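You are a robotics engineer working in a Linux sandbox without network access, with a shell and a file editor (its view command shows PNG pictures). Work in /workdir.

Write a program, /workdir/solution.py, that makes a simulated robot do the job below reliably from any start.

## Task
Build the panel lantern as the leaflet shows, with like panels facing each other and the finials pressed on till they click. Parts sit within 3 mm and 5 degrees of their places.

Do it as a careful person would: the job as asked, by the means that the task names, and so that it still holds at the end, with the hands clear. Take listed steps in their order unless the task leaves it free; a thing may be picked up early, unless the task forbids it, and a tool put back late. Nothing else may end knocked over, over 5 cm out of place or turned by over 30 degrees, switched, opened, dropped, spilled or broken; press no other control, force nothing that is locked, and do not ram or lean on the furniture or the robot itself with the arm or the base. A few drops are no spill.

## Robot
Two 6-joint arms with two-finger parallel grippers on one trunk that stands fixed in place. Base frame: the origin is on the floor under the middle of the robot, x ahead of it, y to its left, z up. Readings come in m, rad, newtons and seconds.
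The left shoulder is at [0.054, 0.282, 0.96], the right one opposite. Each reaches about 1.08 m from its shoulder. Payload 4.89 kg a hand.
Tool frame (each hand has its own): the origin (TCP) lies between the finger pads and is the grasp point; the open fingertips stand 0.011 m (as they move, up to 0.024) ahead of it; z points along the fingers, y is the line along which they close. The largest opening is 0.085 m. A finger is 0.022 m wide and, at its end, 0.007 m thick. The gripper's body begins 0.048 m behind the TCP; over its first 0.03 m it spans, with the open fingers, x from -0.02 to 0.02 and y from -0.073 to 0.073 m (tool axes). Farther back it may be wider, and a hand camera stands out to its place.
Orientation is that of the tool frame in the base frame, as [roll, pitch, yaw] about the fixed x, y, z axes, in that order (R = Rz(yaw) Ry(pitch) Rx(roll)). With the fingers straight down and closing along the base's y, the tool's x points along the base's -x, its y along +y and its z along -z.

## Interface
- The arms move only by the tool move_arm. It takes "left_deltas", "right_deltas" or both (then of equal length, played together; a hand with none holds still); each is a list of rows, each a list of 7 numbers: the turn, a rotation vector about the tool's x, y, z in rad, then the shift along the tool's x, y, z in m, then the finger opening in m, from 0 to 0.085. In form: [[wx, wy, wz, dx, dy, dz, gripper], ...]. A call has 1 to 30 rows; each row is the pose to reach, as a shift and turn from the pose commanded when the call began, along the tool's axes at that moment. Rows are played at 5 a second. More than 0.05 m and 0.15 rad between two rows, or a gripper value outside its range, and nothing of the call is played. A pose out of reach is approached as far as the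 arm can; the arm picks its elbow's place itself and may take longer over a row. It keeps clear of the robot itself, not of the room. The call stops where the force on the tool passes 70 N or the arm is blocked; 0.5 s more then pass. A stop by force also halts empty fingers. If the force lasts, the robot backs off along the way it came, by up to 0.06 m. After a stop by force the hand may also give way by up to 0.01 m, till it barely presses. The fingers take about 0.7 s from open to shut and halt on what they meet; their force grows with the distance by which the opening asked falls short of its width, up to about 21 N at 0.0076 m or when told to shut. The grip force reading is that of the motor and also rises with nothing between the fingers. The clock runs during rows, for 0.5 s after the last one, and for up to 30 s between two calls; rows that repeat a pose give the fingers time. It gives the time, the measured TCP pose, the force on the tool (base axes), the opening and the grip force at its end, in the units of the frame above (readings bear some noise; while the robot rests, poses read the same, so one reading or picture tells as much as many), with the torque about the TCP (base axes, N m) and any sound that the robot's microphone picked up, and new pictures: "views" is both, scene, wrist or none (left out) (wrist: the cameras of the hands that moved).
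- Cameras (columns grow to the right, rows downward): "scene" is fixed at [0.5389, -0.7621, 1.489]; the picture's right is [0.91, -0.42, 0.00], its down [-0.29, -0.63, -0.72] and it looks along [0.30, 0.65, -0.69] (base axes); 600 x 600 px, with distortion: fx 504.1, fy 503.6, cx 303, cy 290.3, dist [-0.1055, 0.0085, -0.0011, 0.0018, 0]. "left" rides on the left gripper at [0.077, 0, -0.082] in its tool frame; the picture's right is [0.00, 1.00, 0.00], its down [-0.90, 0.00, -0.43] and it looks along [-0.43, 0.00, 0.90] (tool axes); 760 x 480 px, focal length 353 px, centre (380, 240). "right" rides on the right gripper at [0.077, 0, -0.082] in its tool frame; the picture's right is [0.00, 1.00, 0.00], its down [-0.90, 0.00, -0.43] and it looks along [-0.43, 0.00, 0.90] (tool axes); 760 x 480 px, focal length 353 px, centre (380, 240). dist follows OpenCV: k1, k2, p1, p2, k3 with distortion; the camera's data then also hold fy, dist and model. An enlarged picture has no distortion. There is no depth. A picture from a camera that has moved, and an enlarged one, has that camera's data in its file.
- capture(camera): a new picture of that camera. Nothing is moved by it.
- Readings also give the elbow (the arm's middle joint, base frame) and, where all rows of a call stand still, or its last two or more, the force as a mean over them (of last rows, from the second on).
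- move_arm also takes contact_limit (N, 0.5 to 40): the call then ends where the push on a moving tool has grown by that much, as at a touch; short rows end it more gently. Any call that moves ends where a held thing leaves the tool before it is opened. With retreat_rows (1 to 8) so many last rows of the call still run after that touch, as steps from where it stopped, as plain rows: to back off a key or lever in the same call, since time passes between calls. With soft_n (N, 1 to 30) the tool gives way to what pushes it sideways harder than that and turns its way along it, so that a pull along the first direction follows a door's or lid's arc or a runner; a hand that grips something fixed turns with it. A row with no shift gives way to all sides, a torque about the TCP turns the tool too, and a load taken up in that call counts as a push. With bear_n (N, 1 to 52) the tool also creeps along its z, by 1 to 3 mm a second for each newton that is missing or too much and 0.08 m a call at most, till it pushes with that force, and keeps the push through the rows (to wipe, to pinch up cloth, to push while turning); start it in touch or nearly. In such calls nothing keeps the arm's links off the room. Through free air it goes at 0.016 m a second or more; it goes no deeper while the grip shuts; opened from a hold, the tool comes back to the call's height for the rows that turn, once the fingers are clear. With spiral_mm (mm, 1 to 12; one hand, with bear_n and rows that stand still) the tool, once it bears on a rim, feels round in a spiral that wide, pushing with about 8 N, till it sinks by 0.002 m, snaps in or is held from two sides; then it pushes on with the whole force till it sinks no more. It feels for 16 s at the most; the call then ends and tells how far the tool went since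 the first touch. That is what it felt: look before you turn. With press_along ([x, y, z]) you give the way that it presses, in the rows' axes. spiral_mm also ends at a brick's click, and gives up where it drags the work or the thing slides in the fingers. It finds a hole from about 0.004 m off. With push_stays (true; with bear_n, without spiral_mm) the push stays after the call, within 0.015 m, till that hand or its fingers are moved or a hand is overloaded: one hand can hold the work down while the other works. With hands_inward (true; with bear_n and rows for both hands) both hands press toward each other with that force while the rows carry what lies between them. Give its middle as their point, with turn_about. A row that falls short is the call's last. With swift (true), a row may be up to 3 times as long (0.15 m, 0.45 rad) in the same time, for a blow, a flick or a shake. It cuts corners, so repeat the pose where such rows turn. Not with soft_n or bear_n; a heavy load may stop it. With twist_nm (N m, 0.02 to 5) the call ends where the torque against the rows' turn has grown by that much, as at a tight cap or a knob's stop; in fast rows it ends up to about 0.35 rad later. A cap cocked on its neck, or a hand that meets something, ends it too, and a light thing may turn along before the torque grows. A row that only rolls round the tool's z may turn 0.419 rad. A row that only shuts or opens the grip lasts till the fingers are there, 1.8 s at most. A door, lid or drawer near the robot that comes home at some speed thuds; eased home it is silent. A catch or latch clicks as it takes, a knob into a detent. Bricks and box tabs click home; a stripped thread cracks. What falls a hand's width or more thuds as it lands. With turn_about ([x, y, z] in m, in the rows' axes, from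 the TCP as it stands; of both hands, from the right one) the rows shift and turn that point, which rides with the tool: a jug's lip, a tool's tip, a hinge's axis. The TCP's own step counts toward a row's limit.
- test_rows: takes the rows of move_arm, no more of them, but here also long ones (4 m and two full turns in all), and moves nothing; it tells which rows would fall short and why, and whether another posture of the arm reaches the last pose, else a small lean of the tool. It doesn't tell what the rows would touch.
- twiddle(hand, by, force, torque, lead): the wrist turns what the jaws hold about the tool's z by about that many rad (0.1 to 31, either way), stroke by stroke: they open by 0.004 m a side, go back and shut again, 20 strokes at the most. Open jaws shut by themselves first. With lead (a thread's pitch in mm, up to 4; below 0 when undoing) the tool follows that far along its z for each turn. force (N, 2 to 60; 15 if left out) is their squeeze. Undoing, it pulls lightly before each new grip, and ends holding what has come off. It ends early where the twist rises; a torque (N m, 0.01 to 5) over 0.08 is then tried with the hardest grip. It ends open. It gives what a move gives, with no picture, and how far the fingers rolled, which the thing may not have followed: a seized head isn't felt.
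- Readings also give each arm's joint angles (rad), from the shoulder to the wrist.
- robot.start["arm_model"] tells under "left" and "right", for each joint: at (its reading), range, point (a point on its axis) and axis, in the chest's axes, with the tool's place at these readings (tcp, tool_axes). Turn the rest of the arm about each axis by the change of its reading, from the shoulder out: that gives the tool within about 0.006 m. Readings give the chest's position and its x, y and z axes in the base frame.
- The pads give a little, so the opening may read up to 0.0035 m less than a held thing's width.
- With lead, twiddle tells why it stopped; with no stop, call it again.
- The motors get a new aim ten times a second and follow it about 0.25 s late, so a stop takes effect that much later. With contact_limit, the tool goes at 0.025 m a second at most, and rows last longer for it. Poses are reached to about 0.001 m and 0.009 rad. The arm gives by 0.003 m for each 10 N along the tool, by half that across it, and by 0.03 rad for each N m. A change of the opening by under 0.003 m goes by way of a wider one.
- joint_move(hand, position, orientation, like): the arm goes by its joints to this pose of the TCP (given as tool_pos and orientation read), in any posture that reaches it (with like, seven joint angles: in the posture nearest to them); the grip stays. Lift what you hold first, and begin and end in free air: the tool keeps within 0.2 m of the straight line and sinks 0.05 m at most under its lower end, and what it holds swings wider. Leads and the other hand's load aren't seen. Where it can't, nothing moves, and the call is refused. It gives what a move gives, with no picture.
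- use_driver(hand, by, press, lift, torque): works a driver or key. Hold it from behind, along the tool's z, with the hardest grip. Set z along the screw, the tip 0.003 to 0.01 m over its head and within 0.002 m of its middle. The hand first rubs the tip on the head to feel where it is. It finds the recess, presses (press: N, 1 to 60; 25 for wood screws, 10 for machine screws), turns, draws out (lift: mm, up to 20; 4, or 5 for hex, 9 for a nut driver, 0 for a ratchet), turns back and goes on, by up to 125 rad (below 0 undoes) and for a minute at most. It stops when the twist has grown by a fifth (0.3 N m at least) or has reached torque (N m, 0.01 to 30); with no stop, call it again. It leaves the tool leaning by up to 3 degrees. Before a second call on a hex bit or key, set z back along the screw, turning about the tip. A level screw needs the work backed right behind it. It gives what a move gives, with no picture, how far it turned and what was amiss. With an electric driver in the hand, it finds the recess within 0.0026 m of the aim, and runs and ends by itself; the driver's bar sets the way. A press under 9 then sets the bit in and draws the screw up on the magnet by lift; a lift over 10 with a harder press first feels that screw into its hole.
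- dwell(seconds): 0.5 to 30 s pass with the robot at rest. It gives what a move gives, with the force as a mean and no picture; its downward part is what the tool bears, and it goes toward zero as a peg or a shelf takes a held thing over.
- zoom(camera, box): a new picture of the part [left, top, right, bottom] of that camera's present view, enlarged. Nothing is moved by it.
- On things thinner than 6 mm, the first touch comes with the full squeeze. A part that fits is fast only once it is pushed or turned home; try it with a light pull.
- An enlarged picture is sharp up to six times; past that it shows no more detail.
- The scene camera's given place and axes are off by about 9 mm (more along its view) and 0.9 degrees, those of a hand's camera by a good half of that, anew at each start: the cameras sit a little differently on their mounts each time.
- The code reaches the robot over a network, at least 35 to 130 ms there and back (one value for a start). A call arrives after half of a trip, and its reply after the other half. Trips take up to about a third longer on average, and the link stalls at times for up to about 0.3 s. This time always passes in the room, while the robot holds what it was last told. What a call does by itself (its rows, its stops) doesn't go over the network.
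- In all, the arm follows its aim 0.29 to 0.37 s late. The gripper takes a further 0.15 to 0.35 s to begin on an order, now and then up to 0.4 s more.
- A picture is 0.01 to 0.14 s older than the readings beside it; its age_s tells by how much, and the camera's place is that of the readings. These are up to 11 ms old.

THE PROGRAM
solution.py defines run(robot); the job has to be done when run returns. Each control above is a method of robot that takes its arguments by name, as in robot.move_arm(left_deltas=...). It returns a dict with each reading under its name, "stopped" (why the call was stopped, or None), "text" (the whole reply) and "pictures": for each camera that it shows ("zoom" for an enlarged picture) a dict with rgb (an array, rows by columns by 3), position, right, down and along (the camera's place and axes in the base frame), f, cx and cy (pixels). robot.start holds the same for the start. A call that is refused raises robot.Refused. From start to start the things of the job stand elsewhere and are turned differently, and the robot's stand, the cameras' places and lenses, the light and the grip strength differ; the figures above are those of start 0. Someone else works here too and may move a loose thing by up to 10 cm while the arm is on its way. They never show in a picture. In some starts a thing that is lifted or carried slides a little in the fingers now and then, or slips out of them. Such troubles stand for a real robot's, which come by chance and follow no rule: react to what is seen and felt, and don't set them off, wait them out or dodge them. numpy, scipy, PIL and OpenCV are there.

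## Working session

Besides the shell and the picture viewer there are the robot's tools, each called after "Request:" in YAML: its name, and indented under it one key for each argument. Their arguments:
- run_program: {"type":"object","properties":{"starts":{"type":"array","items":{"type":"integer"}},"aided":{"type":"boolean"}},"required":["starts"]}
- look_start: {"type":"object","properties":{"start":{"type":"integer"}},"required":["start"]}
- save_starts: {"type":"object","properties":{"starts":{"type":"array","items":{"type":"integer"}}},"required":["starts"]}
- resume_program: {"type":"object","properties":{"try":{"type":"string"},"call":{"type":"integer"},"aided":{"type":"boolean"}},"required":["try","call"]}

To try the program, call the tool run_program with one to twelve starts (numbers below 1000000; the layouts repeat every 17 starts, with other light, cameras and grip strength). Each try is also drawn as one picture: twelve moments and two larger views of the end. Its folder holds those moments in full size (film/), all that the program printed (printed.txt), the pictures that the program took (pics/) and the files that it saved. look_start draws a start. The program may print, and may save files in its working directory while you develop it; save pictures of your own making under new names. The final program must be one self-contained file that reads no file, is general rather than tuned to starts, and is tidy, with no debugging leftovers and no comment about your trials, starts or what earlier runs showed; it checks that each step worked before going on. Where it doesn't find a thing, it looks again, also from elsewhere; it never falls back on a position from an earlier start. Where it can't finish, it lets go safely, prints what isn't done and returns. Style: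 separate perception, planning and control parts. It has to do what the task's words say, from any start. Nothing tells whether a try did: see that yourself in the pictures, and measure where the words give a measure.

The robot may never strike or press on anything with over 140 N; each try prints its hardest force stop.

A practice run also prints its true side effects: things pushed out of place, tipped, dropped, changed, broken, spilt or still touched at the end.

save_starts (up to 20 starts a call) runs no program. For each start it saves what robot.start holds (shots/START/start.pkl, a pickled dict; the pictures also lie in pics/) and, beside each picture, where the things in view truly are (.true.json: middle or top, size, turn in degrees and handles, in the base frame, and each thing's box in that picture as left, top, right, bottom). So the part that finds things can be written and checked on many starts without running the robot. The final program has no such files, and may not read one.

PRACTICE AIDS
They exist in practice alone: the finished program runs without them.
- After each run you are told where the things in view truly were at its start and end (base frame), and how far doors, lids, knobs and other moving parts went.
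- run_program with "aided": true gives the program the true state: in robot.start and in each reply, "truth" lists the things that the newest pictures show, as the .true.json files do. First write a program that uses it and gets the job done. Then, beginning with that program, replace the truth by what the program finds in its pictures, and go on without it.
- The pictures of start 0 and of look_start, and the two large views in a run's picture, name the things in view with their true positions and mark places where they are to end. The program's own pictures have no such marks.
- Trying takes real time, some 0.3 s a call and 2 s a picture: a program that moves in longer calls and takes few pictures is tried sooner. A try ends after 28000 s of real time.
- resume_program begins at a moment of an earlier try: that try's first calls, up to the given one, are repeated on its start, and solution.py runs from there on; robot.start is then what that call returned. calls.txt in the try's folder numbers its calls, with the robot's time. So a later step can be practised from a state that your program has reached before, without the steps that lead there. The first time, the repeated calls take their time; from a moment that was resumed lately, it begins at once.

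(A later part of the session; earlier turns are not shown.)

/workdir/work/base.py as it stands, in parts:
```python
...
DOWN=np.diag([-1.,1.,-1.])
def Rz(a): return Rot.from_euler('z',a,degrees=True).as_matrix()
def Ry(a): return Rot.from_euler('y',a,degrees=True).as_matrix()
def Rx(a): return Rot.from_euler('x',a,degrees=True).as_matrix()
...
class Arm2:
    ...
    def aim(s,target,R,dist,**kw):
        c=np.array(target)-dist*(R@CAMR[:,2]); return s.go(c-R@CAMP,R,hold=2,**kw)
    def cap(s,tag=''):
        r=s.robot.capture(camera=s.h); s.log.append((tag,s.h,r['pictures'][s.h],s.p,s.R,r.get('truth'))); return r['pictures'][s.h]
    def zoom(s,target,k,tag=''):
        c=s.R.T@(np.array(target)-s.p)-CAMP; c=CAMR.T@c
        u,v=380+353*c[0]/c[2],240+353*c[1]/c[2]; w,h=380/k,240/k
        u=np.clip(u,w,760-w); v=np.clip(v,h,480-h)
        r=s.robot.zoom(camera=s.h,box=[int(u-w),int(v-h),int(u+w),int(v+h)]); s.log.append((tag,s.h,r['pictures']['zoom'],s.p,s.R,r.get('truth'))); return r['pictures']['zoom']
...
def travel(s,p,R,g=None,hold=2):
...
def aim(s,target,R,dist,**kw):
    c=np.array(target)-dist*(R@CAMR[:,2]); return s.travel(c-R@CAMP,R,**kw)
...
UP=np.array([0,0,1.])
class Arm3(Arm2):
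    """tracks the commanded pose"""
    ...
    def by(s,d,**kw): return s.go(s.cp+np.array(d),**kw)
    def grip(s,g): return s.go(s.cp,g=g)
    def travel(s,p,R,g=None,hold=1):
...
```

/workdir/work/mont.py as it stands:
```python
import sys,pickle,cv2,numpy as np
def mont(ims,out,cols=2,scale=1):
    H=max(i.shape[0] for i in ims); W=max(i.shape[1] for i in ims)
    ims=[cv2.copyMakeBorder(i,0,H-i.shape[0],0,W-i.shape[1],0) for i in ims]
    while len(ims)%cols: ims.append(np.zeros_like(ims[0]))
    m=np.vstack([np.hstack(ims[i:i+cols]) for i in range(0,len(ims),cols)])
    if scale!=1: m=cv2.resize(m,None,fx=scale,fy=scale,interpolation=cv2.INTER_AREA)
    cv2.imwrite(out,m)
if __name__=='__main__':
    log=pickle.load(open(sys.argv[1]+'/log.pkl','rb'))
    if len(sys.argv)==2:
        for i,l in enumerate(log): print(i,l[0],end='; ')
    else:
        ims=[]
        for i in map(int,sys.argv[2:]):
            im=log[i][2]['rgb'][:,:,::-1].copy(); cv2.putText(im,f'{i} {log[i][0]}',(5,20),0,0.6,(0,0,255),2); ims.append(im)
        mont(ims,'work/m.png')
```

```bash
cd /workdir && python3 - <<'E'
import json,glob
seen={}
for f in glob.glob('shots/11/**/*.true.json',recursive=True):
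    d=json.load(open(f)); 
    for t in (d if isinstance(d,list) else d.get('things',[])): print(f.split('/')[-1],t)
E
sed -n 1,200p runs/007_start11/printed.txt | cut -c1-170 | tail -32
```

```text
000_scene.true.json {'name': 'battery candle', 'centre': [0.728, 0.165, 0.773], 'size': [0.038, 0.038, 0.043], 'yaw': 179.0, 'tilt': 0, 'foot_top_z': [0.752, 0.795], 'box': [299, 393, 325, 423]}
000_scene.true.json {'name': 'opal chimney', 'centre': [0.783, -0.402, 0.789], 'size': [0.05, 0.05, 0.075], 'yaw': 144.0, 'tilt': 0, 'foot_top_z': [0.752, 0.827], 'box': [368, 181, 394, 223]}
000_scene.true.json {'name': 'grooved post', 'centre': [0.769, 0.3, 0.835], 'size': [0.018, 0.018, 0.162], 'yaw': -90.0, 'tilt': 0, 'foot_top_z': [0.754, 0.916], 'box': [227, 394, 254, 477]}
000_scene.true.json {'name': 'grooved post', 'centre': [0.834, 0.3, 0.835], 'size': [0.018, 0.018, 0.162], 'yaw': -90.0, 'tilt': 0, 'foot_top_z': [0.754, 0.916], 'box': [178, 379, 210, 461]}
000_scene.true.json {'name': 'grooved post', 'centre': [0.899, 0.3, 0.835], 'size': [0.018, 0.018, 0.162], 'yaw': -90.0, 'tilt': 0, 'foot_top_z': [0.754, 0.916], 'box': [132, 364, 167, 446]}
000_scene.true.json {'name': 'grooved post', 'centre': [0.964, 0.3, 0.835], 'size': [0.018, 0.018, 0.162], 'yaw': -90.0, 'tilt': 0, 'foot_top_z': [0.754, 0.916], 'box': [89, 350, 128, 431]}
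000_scene.true.json {'name': 'fabric panel', 'centre': [0.9, 0.19, 0.811], 'size': [0.105, 0.002, 0.119], 'yaw': -90.0, 'tilt': 1, 'foot_top_z': [0.752, 0.871], 'box': [167, 312, 216, 419]}
000_scene.true.json {'name': 'fabric panel', 'centre': [0.768, 0.19, 0.811], 'size': [0.105, 0.002, 0.119], 'yaw': -90.0, 'tilt': 1, 'foot_top_z': [0.752, 0.871], 'box': [260, 335, 293, 446]}
000_scene.true.json {'name': 'fabric panel', 'centre': [0.965, 0.19, 0.811], 'size': [0.105, 0.002, 0.119], 'yaw': -90.0, 'tilt': 1, 'foot_top_z': [0.752, 0.871], 'box': [126, 302, 178, 382]}
000_scene.true.json {'name': 'fabric panel', 'centre': [0.835, 0.19, 0.811], 'size': [0.105, 0.002, 0.119], 'yaw': -90.0, 'tilt': 1, 'foot_top_z': [0.752, 0.871], 'box': [211, 323, 254, 432]}
000_scene.true.json {'name': 'crown frame', 'centre': [0.914, -0.2, 0.769], 'size': [0.15, 0.15, 0.01], 'yaw': -90.0, 'tilt': 0, 'foot_top_z': [0.764, 0.774], 'box': [237, 219, 337, 278]}
000_scene.true.json {'name': 'opal diffuser', 'centre': [0.953, -0.425, 0.763], 'size': [0.092, 0.092, 0.027], 'yaw': -20.0, 'tilt': 11, 'foot_top_z': [0.739, 0.787], 'box': [282, 187, 338, 209]}
000_scene.true.json {'name': 'finial', 'centre': [0.687, -0.198, 0.752], 'size': [0.02, 0.02, 0.025], 'yaw': 103.0, 'tilt': 0, 'foot_top_z': [0.74, 0.765], 'box': [394, 273, 405, 287]}
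000_scene.true.json {'name': 'finial', 'centre': [0.792, -0.182, 0.764], 'size': [0.02, 0.02, 0.025], 'yaw': -22.0, 'tilt': 0, 'foot_top_z': [0.752, 0.777], 'box': [339, 260, 349, 274]}
000_scene.true.json {'name': 'finial', 'centre': [0.701, -0.124, 0.752], 'size': [0.02, 0.02, 0.025], 'yaw': 104.0, 'tilt': 0, 'foot_top_z': [0.74, 0.765], 'box': [376, 294, 388, 309]}
000_scene.true.json {'name': 'finial', 'centre': [0.729, -0.041, 0.764], 'size': [0.02, 0.02, 0.025], 'yaw': -91.0, 'tilt': 0, 'foot_top_z': [0.752, 0.777], 'box': [348, 313, 360, 329]}
000_right.true.json {'name': 'battery candle', 'centre': [0.728, 0.165, 0.773], 'size': [0.038, 0.038, 0.043], 'yaw': 179.0, 'tilt': 0, 'foot_top_z': [0.752, 0.795], 'box': [639, 233, 693, 275]}
000_right.true.json {'name': 'opal chimney', 'centre': [0.783, -0.402, 0.789], 'size': [0.05, 0.05, 0.075], 'yaw': 144.0, 'tilt': 0, 'foot_top_z': [0.752, 0.827], 'box': [67, 272, 166, 356]}
000_right.true.json {'name': 'grooved post', 'centre': [0.769, 0.3, 0.835], 'size': [0.018, 0.018, 0.162], 'yaw': -90.0, 'tilt': 0, 'foot_top_z': [0.754, 0.916]}
000_right.true.json {'name': 'grooved post', 'centre': [0.834, 0.3, 0.835], 'size': [0.018, 0.018, 0.162], 'yaw': -90.0, 'tilt': 0, 'foot_top_z': [0.754, 0.916]}
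000_right.true.json {'name': 'grooved post', 'centre': [0.899, 0.3, 0.835], 'size': [0.018, 0.018, 0.162], 'yaw': -90.0, 'tilt': 0, 'foot_top_z': [0.754, 0.916]}
000_right.true.json {'name': 'grooved post', 'centre': [0.964, 0.3, 0.835], 'size': [0.018, 0.018, 0.162], 'yaw': -90.0, 'tilt': 0, 'foot_top_z': [0.754, 0.916], 'box': [721, 417, 743, 435]}
000_right.true.json {'name': 'fabric panel', 'centre': [0.9, 0.19, 0.811], 'size': [0.105, 0.002, 0.119], 'yaw': -90.0, 'tilt': 1, 'foot_top_z': [0.752, 0.871], 'box': [598, 368, 735, 444]}
000_right.true.json {'name': 'fabric panel', 'centre': [0.768, 0.19, 0.811], 'size': [0.105, 0.002, 0.119], 'yaw': -90.0, 'tilt': 1, 'foot_top_z': [0.752, 0.871], 'box': [621, 281, 760, 358]}
000_right.true.json {'name': 'fabric panel', 'centre': [0.965, 0.19, 0.811], 'size': [0.105, 0.002, 0.119], 'yaw': -90.0, 'tilt': 1, 'foot_top_z': [0.752, 0.871]}
000_right.true.json {'name': 'fabric panel', 'centre': [0.835, 0.19, 0.811], 'size': [0.105, 0.002, 0.119], 'yaw': -90.0, 'tilt': 1, 'foot_top_z': [0.752, 0.871], 'box': [605, 327, 760, 418]}
000_right.true.json {'name': 'crown frame', 'centre': [0.914, -0.2, 0.769], 'size': [0.15, 0.15, 0.01], 'yaw': -90.0, 'tilt': 0, 'foot_top_z': [0.764, 0.774], 'box': [256, 337, 386, 431]}
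000_right.true.json {'name': 'opal diffuser', 'centre': [0.953, -0.425, 0.763], 'size': [0.092, 0.092, 0.027], 'yaw': -20.0, 'tilt': 11, 'foot_top_z': [0.739, 0.787], 'box': [130, 364, 150, 394]}
000_right.true.json {'name': 'finial', 'centre': [0.687, -0.198, 0.752], 'size': [0.02, 0.02, 0.025], 'yaw': 103.0, 'tilt': 0, 'foot_top_z': [0.74, 0.765], 'box': [304, 200, 326, 223]}
000_right.true.json {'name': 'finial', 'centre': [0.792, -0.182, 0.764], 'size': [0.02, 0.02, 0.025], 'yaw': -22.0, 'tilt': 0, 'foot_top_z': [0.752, 0.777], 'box': [326, 291, 345, 315]}
000_right.true.json {'name': 'finial', 'centre': [0.701, -0.124, 0.752], 'size': [0.02, 0.02, 0.025], 'yaw': 104.0, 'tilt': 0, 'foot_top_z': [0.74, 0.765], 'box': [378, 212, 397, 236]}
000_right.true.json {'name': 'finial', 'centre': [0.729, -0.041, 0.764], 'size': [0.02, 0.02, 0.025], 'yaw': -91.0, 'tilt': 0, 'foot_top_z': [0.752, 0.777], 'box': [455, 241, 477, 265]}
000_left.true.json {'name': 'battery candle', 'centre': [0.728, 0.165, 0.773], 'size': [0.038, 0.038, 0.043], 'yaw': 179.0, 'tilt': 0, 'foot_top_z': [0.752, 0.795], 'box': [181, 316, 205, 336]}
000_left.true.json {'name': 'opal chimney', 'centre': [0.783, -0.402, 0.789], 'size': [0.05, 0.05, 0.075], 'yaw': 144.0, 'tilt': 0, 'foot_top_z': [0.752, 0.827]}
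000_left.true.json {'name': 'grooved post', 'centre': [0.769, 0.3, 0.835], 'size': [0.018, 0.018, 0.162], 'yaw': -90.0, 'tilt': 0, 'foot_top_z': [0.754, 0.916], 'box': [298, 365, 336, 480]}
000_left.true.json {'name': 'grooved post', 'centre': [0.834, 0.3, 0.835], 'size': [0.018, 0.018, 0.162], 'yaw': -90.0, 'tilt': 0, 'foot_top_z': [0.754, 0.916], 'box': [323, 407, 339, 480]}
000_left.true.json {'name': 'grooved post', 'centre': [0.899, 0.3, 0.835], 'size': [0.018, 0.018, 0.162], 'yaw': -90.0, 'tilt': 0, 'foot_top_z': [0.754, 0.916], 'box': [332, 443, 341, 480]}
000_left.true.json {'name': 'grooved post', 'centre': [0.964, 0.3, 0.835], 'size': [0.018, 0.018, 0.162], 'yaw': -90.0, 'tilt': 0, 'foot_top_z': [0.754, 0.916]}
000_left.true.json {'name': 'fabric panel', 'centre': [0.9, 0.19, 0.811], 'size': [0.105, 0.002, 0.119], 'yaw': -90.0, 'tilt': 1, 'foot_top_z': [0.752, 0.871], 'box': [265, 431, 292, 480]}
000_left.true.json {'name': 'fabric panel', 'centre': [0.768, 0.19, 0.811], 'size': [0.105, 0.002, 0.119], 'yaw': -90.0, 'tilt': 1, 'foot_top_z': [0.752, 0.871], 'box': [206, 356, 281, 455]}
000_left.true.json {'name': 'fabric panel', 'centre': [0.965, 0.19, 0.811], 'size': [0.105, 0.002, 0.119], 'yaw': -90.0, 'tilt': 1, 'foot_top_z': [0.752, 0.871], 'box': [282, 463, 297, 480]}
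000_left.true.json {'name': 'fabric panel', 'centre': [0.835, 0.19, 0.811], 'size': [0.105, 0.002, 0.119], 'yaw': -90.0, 'tilt': 1, 'foot_top_z': [0.752, 0.871], 'box': [194, 396, 287, 480]}
000_left.true.json {'name': 'crown frame', 'centre': [0.914, -0.2, 0.769], 'size': [0.15, 0.15, 0.01], 'yaw': -90.0, 'tilt': 0, 'foot_top_z': [0.764, 0.774], 'box': [0, 436, 20, 468]}
000_left.true.json {'name': 'opal diffuser', 'centre': [0.953, -0.425, 0.763], 'size': [0.092, 0.092, 0.027], 'yaw': -20.0, 'tilt': 11, 'foot_top_z': [0.739, 0.787]}
000_left.true.json {'name': 'finial', 'centre': [0.687, -0.198, 0.752], 'size': [0.02, 0.02, 0.025], 'yaw': 103.0, 'tilt': 0, 'foot_top_z': [0.74, 0.765]}
000_left.true.json {'name': 'finial', 'centre': [0.792, -0.182, 0.764], 'size': [0.02, 0.02, 0.025], 'yaw': -22.0, 'tilt': 0, 'foot_top_z': [0.752, 0.777]}
000_left.true.json {'name': 'finial', 'centre': [0.701, -0.124, 0.752], 'size': [0.02, 0.02, 0.025], 'yaw': 104.0, 'tilt': 0, 'foot_top_z': [0.74, 0.765]}
000_left.true.json {'name': 'finial', 'centre': [0.729, -0.041, 0.764], 'size': [0.02, 0.02, 0.025], 'yaw': -91.0, 'tilt': 0, 'foot_top_z': [0.752, 0.777], 'box': [0, 324, 32, 349]}
175.0 l [0.9    0.1939 0.8716] e [-0.2  0.7  0.5] [ 0.09 -0.03  0.04] F [0.3, 0.3, 0.9] T [-0.01, 0.0, 0.04] w 0.0254 sl 0.077  
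176.8 l [0.9    0.1939 0.8716] e [-0.3  0.7  0.5] [0.09 0.02 0.05] F [-0.7, -0.9, 0.1] T [0.01, 0.08, 0.01] w 0.0024 sl 0.078  
178.5 l [0.9    0.1939 0.9016] e [-0.1  0.7  0.7] [ 0.09 -0.03  0.04] F [0.7, 0.3, 0.2] T [0.02, 0.0, 0.03] w 0.0024 sl 0.073  
180.1 l [0.9    0.194  1.0517] e [-0.3 -0.7  0.6] [ 0.09 -0.03  0.04] F [-0.8, 0.5, 0.1] T [0.01, 0.0, 0.0] w 0.0024 sl 0.032  
184.2 l [ 0.913  -0.058   1.0531] e [-0.2 -0.  -0.4] [-0.02  0.18 -0.11] F [0.4, 0.1, -0.2] T [0.01, 0.02, 0.02] w 0.0024 sl 0.031  
185.4 l [ 0.922  -0.058   1.0261] e [ 0.4  0.4 -1.1] [ 0.22  0.11 -0.06] F [0.6, 0.3, -1.4] T [0.02, 0.0, -0.01] w 0.0024 sl 0.017  
186.7 l [ 0.9222 -0.0585  1.0251] e [ 0.4 -0.1 -1.1] [ 0.16  0.08 -0.04] F [0.9, -0.6, 0.1] T [0.01, -0.04, -0.02] w 0.0024 sl 0.016  
189.1 l [ 0.9222 -0.0585  1.0181] e [ 0.6 -0.   0.6] [0.16 0.08 0.07] F [-0.1, -0.3, -0.6] T [0.01, 0.0, -0.05] w 0.0024 sl 0.018  
190.2 l [ 0.9252 -0.0584  1.0161] e [ 0.7 -0.5 -0.9] [ 0.21  0.19 -0.01] F [-0.3, 0.1, -0.7] T [-0.01, -0.01, 0.0] w 0.0024 sl 0.016  
192.5 l [ 0.9255 -0.0586  1.009 ] e [ 0.2 -0.1  0.1] [ 0.21  0.08 -0.01] F [0.0, 0.5, 0.9] T [0.05, 0.0, -0.05] w 0.0024 sl 0.018  
194.4 l [ 0.913  -0.058   0.9981] e [ 0.2 -0.4 -0.4] [ 0.2   0.01 -0.04] F [0.2, 0.3, 0.1] T [0.04, 0.03, 0.0] w 0.0024 sl 0.044  
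199.4 l [ 0.913  -0.058   0.8971] e [0.1 0.5 1.2] [ 0.16  0.01 -0.02] F [-0.2, -0.5, 2.4] T [-0.04, 0.0, 0.01] w 0.0024 sl 0.059  
201.0 l [ 0.913  -0.058   0.8972] e [0.4 0.5 0. ] [ 0.16  0.01 -0.02] F [-0.8, 0.2, 1.1] T [-0.03, 0.0, 0.02] w 0.0198 sl 0.059  
202.2 l [ 0.8809 -0.058   0.9355] e [-0.1  0.6 -0.9] [ 0.16 -0.11  0.04] F [0.2, -0.1, -0.6] T [-0.02, -0.02, 0.03] w 0.0198 sl 0.082  
203.6 l [ 0.8809 -0.0579  1.0154] e [ 0.   1.  -0.2] [ 0.16  0.01 -0.07] F [-0.4, -0.3, 0.3] T [-0.02, -0.01, 0.01] w 0.0198 sl 0.067  
205.1 r [ 0.8609 -0.1551  1.067 ] e [-1.  -0.7  0.4] [ 0.1  -0.1  -0.19] F [0.3, 0.3, -0.5] T [0.0, -0.01, 0.0] w 0.0754 sl 0.092  
Traceback (most recent call last):
  File "solution.py", line 152, in run
    try: go(robot,L,R)
         ~~^^^^^^^^^^^
  File "solution.py", line 178, in go
    L.travel(C+off-0.06*T[:,2]+0.03*UP,T,g=0.025); L.go(C+off,step=0.02); L.cap('pregrip'); L.grip(0); L.cap('grip')
    ~~~~~~~~^^^^^^^^^^^^^^^^^^^^^^^^^^^^^^^^^^^^^
  File "solution.py", line 141, in travel
    if sl<0.001 or abs(q1[5])>3.04: raise RuntimeError(('UNREACHABLE',s.h,p,sl,q1))
                                    ^^^^^^^^^^^^^^^^^^^^^^^^^^^^^^^^^^^^^^^^^^^^^^^
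RuntimeError: ('UNREACHABLE', 'left', array([0.965     , 0.23242398, 0.94755893]), np.float64(0.0003331988541579456), array([-0.11315108,  1.31815332,  0.05716828,  1.280
       -1.71806423]))
```

```bash
cd /workdir && cat > work/e8.py <<'E'
def run(robot):
    log=[]
    L=Arm3(robot,'left',log); R=Arm3(robot,'right',log); L.g=0.025
    np.set_printoptions(suppress=True)
    try: go(robot,L,R)
    finally: pickle.dump(log,open('log.pkl','wb'))
B=np.array([0.9185,0,0.778])
def tip_to(L,target,tip,**kw):
    return L.go(target-L.R@tip,**kw)
def panel(L,R,X,th,gy,side,lean,drop,look):
    T=Rx(-th)@Rz(-90)@DOWN; C=np.array([X,0.19,0.871]); off=np.array([0,gy,-0.001])-0.012*T[:,2]
    L.travel(C+off-0.05*T[:,2],T,g=0.025); L.go(C+off,step=0.02); L.grip(0)
    bot=L.R.T@(C-0.119*UP-L.p); bot[1]=0
    L.by(0.025*UP,step=0.01); L.by([-0.02*(X>0.95),0,0.02]); L.by(0.125*UP)
    turn=Rz(90) if side[1] else np.eye(3)
    T=turn@T; M=B+0.058*np.array(side)+0.12*UP
    u=turn@np.array([0,-1.,0]); nrm=np.cross(UP,u)
    def G(tilt,ln): return Ry(-ln)@Rot.from_rotvec(np.radians(tilt)*nrm).as_matrix()
    g=G(5,lean+3*(lean>0))
    L.travel(M+0.035*UP-g@T@bot,g@T)
    L.go(M+0.008*UP-0.0015*u-g@T@bot,g@T,hold=1)
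    for k in range(6):
        o=nrm*[0,0,.7,-.7,1.4,-1.4][k]/1000
        tip_to(L,M+0.007*UP-0.0015*u+o,bot)
        r=tip_to(L,M-0.0015*u+o,bot,step=0.001,contact_limit=1.5)
        if not r['stopped']: break
    for k in range(6):
        o=nrm*[0,0,.7,-.7,1.4,-1.4][k]/1000
        tip_to(L,M-0.002*UP+0.0015*u+o,bot)
        r=tip_to(L,M-0.009*UP+0.0015*u+o,bot,step=0.001,contact_limit=1.5)
        if not r['stopped']: break
    R.zoom(M+0.01*UP,2.2,'second')
    g=G(0,lean+1*(lean>0))
    L.go(M-0.02*UP-g@T@bot+[-0.1*np.radians(lean),0,0],g@T,step=0.004,contact_limit=4)
    g=G(0,lean)
    L.go(M-0.05*UP-g@T@bot+[-0.08*np.radians(lean),0,0],g@T,step=0.005,contact_limit=4)
    L.go(M-(0.121-drop)*UP-g@T@bot+[-(0.01+drop)*np.radians(lean),0,0],g@T,step=0.005,contact_limit=4); R.cap('down')
    L.grip(0.02); L.by(-0.04*L.cR[:,2]+0.01*UP); L.by([-0.03,0,0.05]); R.cap('done')
def go(robot,L,R):
    panel(L,R,0.965,55,0,[0,1,0],0,0,0)
    panel(L,R,0.835,72,0.02,[1,0,0],1.5,0.022,0)
    panel(L,R,0.768,45,0,[-1,0,0],0,0,0)
    L.travel([0.7,0.3,1.05],Ry(-30)@DOWN,g=0.085)
    # crown
    K=np.array([0.914,-0.2,0.774]); T=Ry(-30)@DOWN
    R.aim(K,Ry(-10)@DOWN,0.2); R.cap('crown')
    R.aim(K,Rz(20)@Ry(-60)@DOWN,0.28); R.zoom(K,2,'crown')
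E
cat work/base.py work/e8.py > solution.py
```

```text
(no output)
```

Request:
resume_program:
  try: "007_start11"
  call: 126

```text
start 11: the program crashed; ended at 253 s after 27 calls; force stops 0; side effects: ln panel3 is still touched; picture: runs/008_start11/film.png
truly, at the start (base frame, m): battery candle middle [0.728, 0.165, 0.773], turned 179.0 degrees; opal chimney middle [0.783, -0.402, 0.789], turned 144.0 degrees; grooved post middle [0.769, 0.3, 0.835], turned -90.0 degrees; grooved post middle [0.834, 0.3, 0.835], turned -90.0 degrees; grooved post middle [0.899, 0.3, 0.835], turned -90.0 degrees; grooved post middle [0.964, 0.3, 0.835], turned -90.0 degrees; fabric panel middle [0.9, 0.19, 0.811], turned -90.0 degrees; fabric panel middle [0.768, 0.19, 0.811], turned -90.0 degrees; fabric panel middle [0.965, 0.19, 0.811], turned -90.0 degrees; fabric panel middle [0.835, 0.19, 0.811], turned -90.0 degrees; crown frame middle [0.914, -0.2, 0.769], turned -90.0 degrees; opal diffuser middle [0.953, -0.425, 0.763], turned -20.0 degrees; finial middle [0.687, -0.198, 0.752], turned 103.0 degrees; finial middle [0.792, -0.182, 0.764], turned -22.0 degrees; finial middle [0.701, -0.124, 0.752], turned 104.0 degrees; finial middle [0.729, -0.041, 0.764], turned -91.0 degrees
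truly, at the end (base frame, m): opal chimney middle [0.918, 0.0, 0.815], turned 144.0 degrees; grooved post middle [0.976, -0.058, 0.839], turned -90.0 degrees; grooved post middle [0.976, 0.058, 0.839], turned -90.0 degrees; grooved post middle [0.86, -0.058, 0.839], turned -90.0 degrees; grooved post middle [0.86, 0.058, 0.839], turned -90.0 degrees; fabric panel middle [0.919, -0.058, 0.837], turned 0.0 degrees; fabric panel middle [0.769, 0.19, 0.811], turned -90.0 degrees; fabric panel middle [0.919, 0.058, 0.837], turned 0.0 degrees; fabric panel middle [0.835, 0.187, 0.982], turned -90.0 degrees; crown frame middle [0.914, -0.2, 0.769], turned -90.0 degrees; opal diffuser middle [0.953, -0.425, 0.763], turned -20.0 degrees; finial middle [0.687, -0.198, 0.752], turned 103.0 degrees; finial middle [0.792, -0.182, 0.764], turned -22.0 degrees; finial middle [0.701, -0.124, 0.752], turned 104.0 degrees; finial middle [0.729, -0.041, 0.764], turned -91.0 degrees; lantern base middle [0.918, 0.0, 0.769], turned -90.0 degrees
06] F [0.5, 0.4, -0.5] T [0.02, -0.02, 0.02] w 0.0024 sl 0.136  
232.3 l [0.9092 0.058  0.9726] e [ 0.4  0.6 -0.3] [-0.05  0.11  0.02] F [0.6, 1.2, 0.1] T [0.0, 0.02, -0.03] w 0.0024 sl 0.140  
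236.1 l [0.9092 0.058  0.9016] e [0.4 0.2 0.7] [-0.05 -0.12  0.02] F [-0.2, 0.3, 2.4] T [-0.01, -0.04, 0.01] w 0.0024 sl 0.144  
237.6 l [0.9092 0.058  0.9017] e [ 0.1  0.2 -0.2] [-0.05  0.11  0.02] F [0.4, -0.2, 2.7] T [0.02, 0.14, 0.0] w 0.0201 sl 0.144  
238.8 l [0.8765 0.058  0.9346] e [ 0.2 -0.3 -0.9] [-0.05 -0.12  0.02] F [-0.3, -0.3, -0.9] T [-0.01, 0.01, -0.01] w 0.0201 sl 0.172  
240.0 l [0.8465 0.058  0.9845] e [-1.  -0.1 -1.4] [ 0.02 -0.12  0.12] F [0.0, 0.3, 1.2] T [0.03, -0.03, -0.01] w 0.0201 sl 0.194  
245.9 l [0.835  0.269  0.8892] e [ 1.   0.1 -0.2] [0.21 0.03 0.1 ] F [0.0, 0.3, -0.2] T [0.02, 0.03, 0.0] w 0.025 sl 0.123  
247.3 l [0.835  0.2214 0.8737] e [ 0.1 -0.2 -0.2] [ 0.17  0.06 -0.03] F [-0.7, 0.1, 0.8] T [0.0, 0.0, -0.01] w 0.025 sl 0.135  
248.9 l [0.835  0.2214 0.8737] e [-0.1 -0.3 -0.1] [-0.12 -0.01  0.13] F [0.4, 0.6, 0.4] T [0.01, 0.03, -0.02] w 0.0024 sl 0.135  
250.3 l [0.835  0.2214 0.8987] e [0.1 0.  0. ] [-0.12 -0.03  0.08] F [-0.6, -0.6, 0.6] T [0.03, 0.01, 0.02] w 0.0024 sl 0.133  
251.3 l [0.835  0.2214 0.9187] e [-0.9 -0.7 -0.5] [-0.12 -0.07  0.19] F [0.0, -0.2, -0.2] T [0.0, -0.01, 0.02] w 0.0024 sl 0.131  
252.9 l [0.8349 0.2213 1.0436] e [-0.3 -1.   0.4] [-0.18  0.    0.13] F [1.0, 0.4, -0.7] T [0.01, -0.01, 0.02] w 0.0024 sl 0.104  
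Traceback (most recent call last):
  File "solution.py", line 152, in run
    try: go(robot,L,R)
         ~~^^^^^^^^^^^
  File "solution.py", line 188, in go
    panel(L,R,0.835,72,0.02,[1,0,0],1.5,0.022,0)
    ~~~~~^^^^^^^^^^^^^^^^^^^^^^^^^^^^^^^^^^^^^^^
  File "solution.py", line 167, in panel
    L.travel(M+0.035*UP-g@T@bot,g@T)
    ~~~~~~~~^^^^^^^^^^^^^^^^^^^^^^^^
  File "solution.py", line 141, in travel
    if sl<0.001 or abs(q1[5])>3.04: raise RuntimeError(('UNREACHABLE',s.h,p,sl,q1))
                                    ^^^^^^^^^^^^^^^^^^^^^^^^^^^^^^^^^^^^^^^^^^^^^^^
RuntimeError: ('UNREACHABLE', 'left', array([0.96678084, 0.02021485, 1.05649363]), np.float64(-0.009637834996623407), array([ 0.04763198,  1.36121068,  0.        ,  1.55006379,  0.40778585,
       -1.45081664]))
```

```bash
cd /workdir && tail -8 runs/008_start11/calls.txt; head -14 runs/008_start11/printed.txt | cut -c1-150; python3 - <<'E'
s=open('work/e8.py').read()
s=s.replace("    panel(L,R,0.965,55,0,[0,1,0],0,0,0)\n","")
s=s.replace("u=turn@np.array([0,-1.,0])","u=turn@np.array([0,-1.,0])*(-1 if lean else 1)")
s=s.replace("M+0.035*UP-g","M+0.028*UP-g").replace("0.835,72,0.02,[1,0,0],1.5,0.022","0.835,74,0.025,[1,0,0],1.5,0.026")
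open('work/e9.py','w').write(s)
E
cat work/base.py work/e9.py > solution.py
```

```text
146 240.0 s move_arm
147 240.2 s capture
148 245.9 s move_arm
149 247.3 s move_arm
150 248.9 s move_arm
151 250.3 s move_arm
152 251.3 s move_arm
153 252.9 s move_arm
209.0 l [0.965  0.2408 0.9056] e [-1.  -0.2  0. ] [-0.12 -0.05  0.09] F [-0.4, 0.5, 0.8] T [0.0, 0.02, 0.0] w 0.0249 sl 0.012  
210.4 l [0.965  0.1998 0.8769] e [ 0.2 -0.5 -0.3] [ 0.06  0.05 -0.06] F [0.4, -0.8, 0.3] T [-0.01, 0.0, -0.02] w 0.0249 sl 0.017  
212.0 l [0.9651 0.1997 0.8768] e [ 0.  -0.4 -0.2] [0.06 0.08 0.01] F [-0.5, 0.8, 0.0] T [0.01, 0.06, -0.01] w 0.0024 sl 0.017  
213.4 l [0.9651 0.1997 0.9018] e [-0.4 -0.5  0. ] [ 0.06 -0.03  0.04] F [1.2, -0.2, -1.4] T [-0.02, 0.0, 0.02] w 0.0024 sl 0.014  
214.4 l [0.945  0.1995 0.9218] e [ 0.4  0.3 -1.3] [-0.06 -0.03  0.04] F [0.2, -0.3, -0.2] T [0.01, -0.02, 0.01] w 0.0024 sl 0.032  
216.2 l [0.9451 0.1996 1.0465] e [-0.7 -0.9  0.5] [ 0.06 -0.03  0.04] F [0.0, 0.3, 0.5] T [-0.01, -0.02, 0.0] w 0.0024 sl 0.003  
220.7 l [0.9201 0.058  1.0579] e [0.9 0.1 0.3] [0.01 0.21 0.22] F [0.1, 0.6, -0.4] T [0.03, 0.02, 0.01] w 0.0024 sl 0.107  
221.9 l [0.9186 0.058  1.0309] e [ 0.4  0.9 -0. ] [0.01 0.21 0.11] F [-0.5, 0.4, -0.6] T [0.01, 0.0, 0.02] w 0.0024 sl 0.114  
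222.9 l [0.9191 0.058  1.0299] e [ 0.2  0.3 -0.4] [0.01 0.21 0.11] F [-0.6, 0.1, -0.7] T [0.02, 0.0, -0.03] w 0.0024 sl 0.114  
225.1 l [0.9191 0.058  1.0229] e [0.4 0.2 0.3] [0.01 0.21 0.11] F [-0.5, -0.8, -0.8] T [0.0, 0.01, 0.0] w 0.0024 sl 0.115  
226.1 l [0.9221 0.058  1.0209] e [ 0.3  0.2 -0.7] [0.01 0.21 0.11] F [0.6, -0.6, -0.3] T [-0.01, 0.01, 0.02] w 0.0024 sl 0.113  
228.3 l [0.9221 0.058  1.0139] e [0.8 0.1 0.2] [0.01 0.21 0.11] F [0.3, -0.4, 0.5] T [0.03, 0.03, -0.05] w 0.0024 sl 0.115  
230.3 l [0.9092 0.058  1.0026] e [ 0.9 -0.2 -0.2] [-0.02 -0.    0.06] F [0.5, 0.4, -0.5] T [0.02, -0.02, 0.02] w 0.0024 sl 0.136  
232.3 l [0.9092 0.058  0.9726] e [ 0.4  0.6 -0.3] [-0.05  0.11  0.02] F [0.6, 1.2, 0.1] T [0.0, 0.02, -0.03] w 0.0024 sl 0.140  
```

Request:
resume_program:
  try: "008_start11"
  call: 147

```text
start 11: the program ran to its end; ended at 352 s after 87 calls; force stops 0; side effects: none; picture: runs/009_start11/film.png
truly, at the start (base frame, m): battery candle middle [0.728, 0.165, 0.773], turned 179.0 degrees; opal chimney middle [0.783, -0.402, 0.789], turned 144.0 degrees; grooved post middle [0.769, 0.3, 0.835], turned -90.0 degrees; grooved post middle [0.834, 0.3, 0.835], turned -90.0 degrees; grooved post middle [0.899, 0.3, 0.835], turned -90.0 degrees; grooved post middle [0.964, 0.3, 0.835], turned -90.0 degrees; fabric panel middle [0.9, 0.19, 0.811], turned -90.0 degrees; fabric panel middle [0.768, 0.19, 0.811], turned -90.0 degrees; fabric panel middle [0.965, 0.19, 0.811], turned -90.0 degrees; fabric panel middle [0.835, 0.19, 0.811], turned -90.0 degrees; crown frame middle [0.914, -0.2, 0.769], turned -90.0 degrees; opal diffuser middle [0.953, -0.425, 0.763], turned -20.0 degrees; finial middle [0.687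, -0.198, 0.752], turned 103.0 degrees; finial middle [0.792, -0.182, 0.764], turned -22.0 degrees; finial middle [0.701, -0.124, 0.752], turned 104.0 degrees; finial middle [0.729, -0.041, 0.764], turned -91.0 degrees
truly, at the end (base frame, m): battery candle middle [0.918, 0.0, 0.799], turned 180.0 degrees; opal chimney middle [0.918, 0.0, 0.815], turned 143.0 degrees; grooved post middle [0.976, -0.06, 0.839], turned -90.0 degrees; grooved post middle [0.976, 0.059, 0.839], turned -90.0 degrees; grooved post middle [0.86, -0.06, 0.839], turned -90.0 degrees; grooved post middle [0.86, 0.06, 0.839], turned -90.0 degrees; fabric panel middle [0.919, -0.06, 0.837], turned 0.0 degrees; fabric panel middle [0.863, 0.001, 0.931], turned -93.0 degrees; fabric panel middle [0.918, 0.06, 0.837], turned -1.0 degrees; fabric panel middle [0.97, 0.128, 0.832], turned 90.0 degrees; crown frame middle [0.914, -0.2, 0.769], turned -90.0 degrees; opal diffuser middle [0.953, -0.425, 0.763], turned -20.0 degrees; finial middle [0.687, -0.198, 0.752], turned 103.0 degrees; finial middle [0.792, -0.182, 0.764], turned -22.0 degrees; finial middle [0.701, -0.124, 0.752], turned 104.0 degrees; finial middle [0.729, -0.041, 0.764], turned -91.0 degrees
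 sl 0.044  
326.7 l [0.8628 0.0022 1.0295] e [ 1.  -1.5  0.4] [1.09 0.7  0.36] F [-1.0, -1.8, 1.0] T [-0.07, 0.01, 0.04] w 0.0027 sl 0.044 stopped in row 3 (left hand): the force on the tool changed  
327.7 l [0.8614 0.0022 1.0295] e [ 1.1 -1.   0.7] [1.09 0.7  0.25] F [-0.5, -2.1, 1.5] T [-0.11, -0.04, 0.02] w 0.0027 sl 0.045  
329.1 l [0.8614 0.0022 1.0295] e [ 1.  -1.4  0.7] [1.09 0.7  0.25] F [0.6, -1.3, 1.4] T [-0.01, 0.01, 0.0] w 0.0027 sl 0.045 stopped in row 4 (left hand): the force on the tool changed  
330.1 l [0.8635 0.0022 1.0295] e [ 1.7 -0.2  1.5] [1.21 0.7  0.36] F [-0.1, -0.9, 0.9] T [0.02, -0.01, 0.06] w 0.0027 sl 0.043  
331.3 l [0.8637 0.0021 1.0305] e [ 1.1 -0.5 -0. ] [1.21 0.7  0.25] F [-0.3, -0.6, 1.2] T [-0.04, 0.05, 0.0] w 0.0027 sl 0.042 stopped in row 3 (left hand): the force on the tool changed  
332.3 l [0.8607 0.0019 1.0295] e [ 0.9 -0.5  0.7] [1.32 0.65 0.17] F [0.3, -1.4, 1.4] T [0.03, -0.05, 0.0] w 0.0027 sl 0.045  
333.8 l [0.8608 0.0018 1.029 ] e [ 0.9 -0.9  0. ] [1.09 0.7  0.25] F [0.4, -1.3, 0.4] T [-0.08, -0.04, -0.02] w 0.0027 sl 0.045 stopped in row 4 (left hand): the force on the tool changed  
335.1 l [0.8608 0.0019 1.0288] e [ 1.3 -0.1 -0.1] [0.22 0.69 0.24] F [0.1, -1.9, 0.9] T [-0.05, 0.01, 0.0] w 0.0027 sl 0.046 stopped in row 3 (left hand): the force on the tool changed  
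336.4 l [0.8608 0.0026 1.0269] e [ 0.6 -0.1 -0. ] [-0.56  0.68  0.23] F [0.8, 0.0, 0.0] T [0.0, 0.0, 0.01] w 0.0027 sl 0.047 stopped in row 3 (left hand): the force on the tool changed  
338.2 l [0.8607 0.0045 1.0123] e [ 0.5 -0.2 -0. ] [-0.77  0.84  0.07] F [0.1, -0.9, 0.0] T [-0.05, 0.0, -0.03] w 0.0027 sl 0.053 stopped in row 6 (left hand): the force on the tool changed  
339.7 l [0.8607 0.0045 1.0123] e [ 0.5 -0.3  0.4] [-1.    0.84  0.07] F [0.6, 0.1, -0.5] T [0.02, 0.0, 0.01] w 0.0201 sl 0.053  
340.9 l [0.8607 0.0306 1.0526] e [ 1.5 -0.  -0.1] [-0.94  0.75  0.15] F [-0.1, 0.2, -0.3] T [0.01, 0.03, -0.01] w 0.0201 sl 0.047  
342.2 l [0.8309 0.0306 1.1025] e [1.9 1.4 0.6] [-0.94  0.75  0.15] F [0.7, 0.3, -0.6] T [0.0, -0.05, 0.03] w 0.0201 sl 0.055  
346.0 l [0.7  0.3  1.05] e [-0.5  0.1 -3. ] [-1.28  0.89 -0.06] F [0.1, 0.0, 0.5] T [-0.01, -0.01, 0.04] w 0.0848 sl 0.321  
349.2 r [ 0.8879 -0.2     0.8694] e [ 0.  -0.2  0.1] [ 0.09 -0.03  0.22] F [-0.6, -0.6, 0.2] T [-0.02, -0.01, 0.03] w 0.0752 sl 0.099  
352.0 r [ 0.7546 -0.258   0.8216] e [-0.1 -0.3  0.8] [-0.09  0.1   0.01] F [0.2, -0.6, -0.3] T [-0.01, 0.03, 0.0] w 0.0752 sl 0.371
```

```bash
cd /workdir && cut -c1-135 runs/009_start11/printed.txt | head -52; python3 work/mont.py runs/009_start11;  python3 work/mont.py runs/009_start11 0 1 2 3 4 5 6 7
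```

```text
246.1 l [0.835  0.2746 0.8871] e [1.9 0.2 1. ] [ 0.09 -0.03 -0.02] F [0.5, -0.5, 0.1] T [-0.01, 0.03, -0.02] w 0.0246 sl 0.117  
247.5 l [0.835  0.2265 0.8733] e [ 3.1  7.  14.4] [ 2.62 -0.25  0.42] F [-1.4, 10.3, 34.4] T [1.7, 0.33, -0.08] w 0.0246 sl 0.131  
249.5 l [0.835  0.2265 0.8733] e [ 2.8  4.9 14.3] [ 1.93 -0.09 -0.19] F [-3.3, 8.0, 35.1] T [1.25, 0.19, -0.33] w 0.0036 sl 0.131  
250.9 l [0.835  0.2265 0.8983] e [ 0.3 -0.4  0.2] [-0.07  0.15 -0.17] F [0.8, 0.4, -1.8] T [0.02, -0.07, -0.01] w 0.0028 sl 0.129  
251.9 l [0.8351 0.2264 0.9184] e [-0.5 -0.6  0.3] [-0.13  0.26 -0.15] F [0.5, 0.2, -0.7] T [-0.01, 0.0, 0.0] w 0.0028 sl 0.126  
253.5 l [0.835  0.2262 1.0435] e [ 0.  -0.9  0.8] [-0.13  0.24 -0.1 ] F [0.3, -1.1, 0.1] T [0.02, -0.05, 0.01] w 0.0028 sl 0.100  
255.7 l [0.9663 0.0576 1.0552] e [1.7 0.3 0.1] [ 0.24  0.22 -0.01] F [-0.4, 1.6, 0.7] T [0.1, 0.0, -0.01] w 0.0028 sl 0.004  
257.0 l [0.9663 0.0561 1.0352] e [1.  3.  4.7] [ 0.79 -0.27  0.19] F [-1.6, 5.9, 10.8] T [0.65, -0.01, 0.04] w 0.0028 sl 0.007  
258.2 l [0.9655 0.0543 1.0349] e [ 0.5 -0.3  1.3] [-0.41 -0.02 -0.06] F [-0.3, 0.2, 4.4] T [-0.03, 0.03, 0.01] w 0.0028 sl 0.007  
259.6 l [0.9655 0.0543 1.0349] e [ 0.2 -0.3  1.3] [-0.53 -0.02 -0.01] F [-0.6, -0.6, 1.3] T [0.0, 0.03, -0.02] w 0.0028 sl 0.007 stoppe
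260.6 l [0.9663 0.0573 1.0336] e [ 0.6 -0.1  2.7] [-0.46  0.15 -0.05] F [-0.2, -1.3, 3.9] T [-0.12, 0.04, 0.01] w 0.0024 sl 0.007  
261.9 l [0.9663 0.0573 1.0336] e [ 0.2 -0.2  2.6] [-0.58  0.16 -0.05] F [-0.1, -0.8, 1.3] T [-0.01, -0.01, 0.0] w 0.0024 sl 0.007 stopp
262.9 l [0.966  0.0574 1.0336] e [ 0.5 -0.4  2.7] [-0.48  0.11 -0.05] F [0.0, 0.0, 1.0] T [-0.04, 0.01, 0.01] w 0.0024 sl 0.007  
264.1 l [0.966  0.0574 1.0336] e [ 0.4 -0.4  2.6] [-0.5   0.05 -0.12] F [0.1, 0.5, 1.2] T [-0.04, -0.02, -0.03] w 0.0024 sl 0.007 stopp
265.1 l [0.9673 0.0572 1.0337] e [0.2 0.3 2.5] [-0.49  0.07 -0.06] F [0.0, -1.3, -0.9] T [-0.01, 0.02, 0.0] w 0.0024 sl 0.006  
266.2 l [0.9673 0.0572 1.0337] e [ 0.4 -0.2  2.4] [-0.48  0.11 -0.05] F [-0.3, 0.4, 1.7] T [0.04, 0.03, 0.02] w 0.0024 sl 0.006 stopped
267.3 l [0.9652 0.0572 1.0337] e [0.9 0.1 2.5] [-0.48  0.09 -0.11] F [-0.2, 0.1, 0.1] T [0.03, 0.0, -0.01] w 0.0024 sl 0.008  
268.5 l [0.9653 0.0572 1.036 ] e [ 0.6 -0.1  0.1] [-0.49  0.07 -0.06] F [0.0, 0.3, 1.5] T [-0.03, -0.01, 0.0] w 0.0024 sl 0.008 stopped
269.6 l [0.968  0.0572 1.0337] e [0.6 0.2 2.3] [-0.25  0.06 -0.11] F [-0.5, -0.9, 4.0] T [-0.09, -0.01, 0.0] w 0.0024 sl 0.005  
270.7 l [0.968  0.0572 1.0337] e [0.5 0.4 2.2] [-0.25  0.06 -0.11] F [0.9, -0.2, 1.9] T [-0.03, 0.03, -0.01] w 0.002 sl 0.005 stopped i
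271.8 l [0.9666 0.0597 1.0249] e [-0.2  1.2  8.9] [-0.41 -0.31 -0.03] F [-0.9, 1.0, 9.7] T [0.0, 0.03, 0.01] w 0.002 sl 0.008  
272.9 l [0.9666 0.0597 1.0249] e [0.7 0.6 8.5] [-0.28 -0.29 -0.08] F [0.2, 1.1, 0.8] T [0.08, 0.04, -0.01] w 0.002 sl 0.008 stopped in 
273.9 l [0.9658 0.0597 1.0248] e [0.8 0.3 8.6] [-0.23  0.11  0.02] F [0.8, 0.2, 3.0] T [0.04, 0.02, -0.03] w 0.002 sl 0.009  
275.2 l [0.9658 0.0597 1.0248] e [0.8 0.5 8.7] [-0.2   0.18 -0.03] F [-0.5, -0.1, 1.8] T [0.05, -0.01, -0.03] w 0.002 sl 0.009 stopped 
276.2 l [0.9661 0.0595 1.025 ] e [0.5 0.7 8.5] [-0.2   0.18 -0.03] F [0.0, 0.0, 0.4] T [-0.03, 0.04, -0.02] w 0.002 sl 0.009  
277.5 l [0.9661 0.0595 1.025 ] e [0.7 0.8 8.5] [-0.19  0.21 -0.09] F [0.6, 0.5, 1.6] T [0.02, 0.02, 0.02] w 0.002 sl 0.009 stopped in r
278.5 l [0.9676 0.0595 1.025 ] e [0.5 0.1 8.5] [-0.2   0.18 -0.15] F [0.2, -0.1, -0.3] T [-0.01, -0.01, 0.0] w 0.002 sl 0.007  
280.1 l [0.9676 0.0595 1.025 ] e [1.4 0.5 6.3] [-0.2   0.18 -0.15] F [0.0, 0.2, 0.8] T [0.0, 0.01, 0.0] w 0.002 sl 0.007 stopped in row
281.1 l [0.9655 0.0596 1.025 ] e [1.  0.6 6.3] [-0.22  0.13 -0.15] F [-0.7, 0.1, -0.4] T [0.01, 0.01, -0.01] w 0.002 sl 0.009  
282.4 l [0.9657 0.0598 1.0311] e [0.6 0.4 0. ] [-0.27  0.18 -0.04] F [-0.2, 0.2, 0.9] T [-0.01, 0.09, 0.02] w 0.002 sl 0.008 stopped in
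283.4 l [0.9682 0.0597 1.0249] e [0.6 0.3 3.3] [-0.52  0.02 -0.18] F [-0.6, -0.5, 6.6] T [-0.13, 0.0, 0.03] w 0.002 sl 0.007  
284.7 l [0.9682 0.0597 1.0249] e [0.9 0.8 1.9] [-0.25  0.21  0.02] F [-0.7, 0.1, -0.3] T [-0.03, 0.02, 0.02] w 0.002 sl 0.007 stopped i
286.2 l [0.9682 0.0583 1.0236] e [ 1.4 -2.6  2.7] [ 0.59  0.38 -0.2 ] F [0.5, 0.8, -0.8] T [-0.02, 0.02, 0.03] w 0.002 sl 0.006 stopped
287.4 l [0.9682 0.0583 1.0236] e [ 1.8 -2.5  2. ] [1.35 0.54 0.01] F [-0.6, 0.4, -0.1] T [-0.06, 0.0, 0.02] w 0.002 sl 0.006 stopped in
288.6 l [0.9682 0.0583 1.0236] e [ 1.7 -2.7  1.7] [ 1.93  1.14 -0.14] F [0.2, -0.6, 0.5] T [-0.07, 0.02, 0.01] w 0.002 sl 0.006 stopped
290.1 l [0.9682 0.0583 1.0236] e [ 2.1 -2.2  1. ] [2.27 1.36 0.01] F [0.3, -0.7, -0.2] T [0.01, 0.0, -0.03] w 0.02 sl 0.006  
291.4 l [0.9676 0.0975 1.0416] e [ 1.5 -3.2  3.5] [2.19 1.3  0.18] F [-0.8, 0.4, 0.1] T [0.02, 0.01, 0.01] w 0.02 sl 0.003  ['heard: th
292.6 l [0.9379 0.0955 1.0947] e [ 2.  -2.8  0.6] [ 2.21  1.36 -0.05] F [-0.6, -0.4, -0.4] T [0.03, -0.01, 0.02] w 0.02 sl 0.021  
295.4 l [0.768  0.2338 0.9138] e [-2.4  5.  10.3] [ 2.19  1.24 -0.19] F [0.3, -0.5, -0.3] T [0.01, -0.02, 0.0] w 0.0245 sl 0.204  
296.8 l [0.768  0.1985 0.8785] e [-2.1  4.2  6.5] [ 1.76  1.02 -0.22] F [0.4, -0.1, -0.3] T [-0.02, 0.01, 0.01] w 0.0245 sl 0.209  
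298.4 l [0.7677 0.1995 0.8802] e [-1.5  3.1  4.8] [ 1.7   0.8  -0.31] F [2.1, -1.2, 0.4] T [-0.03, -0.11, -0.05] w 0.0028 sl 0.209  
299.8 l [0.7677 0.1995 0.9052] e [-1.   2.   4.6] [ 1.7   1.02 -0.11] F [-0.6, 0.0, -0.6] T [0.0, 0.01, 0.0] w 0.0027 sl 0.204  
300.9 l [0.7676 0.1999 0.9261] e [-1.3  1.8  3. ] [ 1.7   1.02 -0.11] F [-0.5, -0.2, -0.8] T [0.0, -0.01, -0.02] w 0.0027 sl 0.200  
302.4 l [0.7674 0.2002 1.0517] e [ 0.9 -2.   3.1] [ 1.7   1.01 -0.22] F [-0.1, 0.0, 0.3] T [-0.02, 0.0, 0.02] w 0.0027 sl 0.158  
304.5 l [0.8605 0.0062 1.0594] e [ 1.3 -1.6 -5.8] [ 1.61  0.92 -0.28] F [0.6, -0.6, -0.2] T [-0.01, -0.03, -0.02] w 0.0027 sl 0.037  
305.7 l [0.8605 0.0077 1.0394] e [ 0.8 -3.1 -0.4] [0.92 0.38 0.21] F [1.7, -4.7, 7.8] T [-0.06, 0.02, 0.0] w 0.0027 sl 0.044  
306.7 l [0.8614 0.0055 1.0385] e [ 0.8 -2.8 -1.3] [1.04 0.47 0.2 ] F [0.6, -4.1, 7.5] T [0.01, 0.03, 0.03] w 0.0027 sl 0.043  
308.1 l [0.8614 0.0055 1.0369] e [ 1.  -2.4  0.1] [0.98 0.61 0.2 ] F [1.0, -1.6, 2.7] T [-0.04, -0.01, 0.01] w 0.0027 sl 0.043 stopped 
309.1 l [0.8619 0.0054 1.0385] e [ 1.3 -0.8 -0.6] [1.09 0.7  0.3 ] F [0.4, -0.6, 0.5] T [-0.04, 0.01, 0.02] w 0.0027 sl 0.042  
310.4 l [0.8619 0.0054 1.0377] e [ 1.1 -1.1  0.1] [1.21 0.7  0.25] F [-0.1, -0.5, 0.5] T [-0.01, 0.03, -0.02] w 0.0027 sl 0.043 stopped
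311.4 l [0.8628 0.0049 1.0385] e [ 1.5 -1.1  0.4] [1.21 0.7  0.36] F [-0.3, 0.0, -0.9] T [-0.01, 0.02, -0.03] w 0.0027 sl 0.041  
312.6 l [0.8628 0.0049 1.0385] e [ 1.4 -1.1  0.2] [1.21 0.7  0.25] F [-0.7, 0.1, 0.0] T [0.03, -0.02, 0.02] w 0.0027 sl 0.041 stopped i
0 second; 1 down; 2 done; 3 second; 4 down; 5 done; 6 crown; 7 crown; 
```

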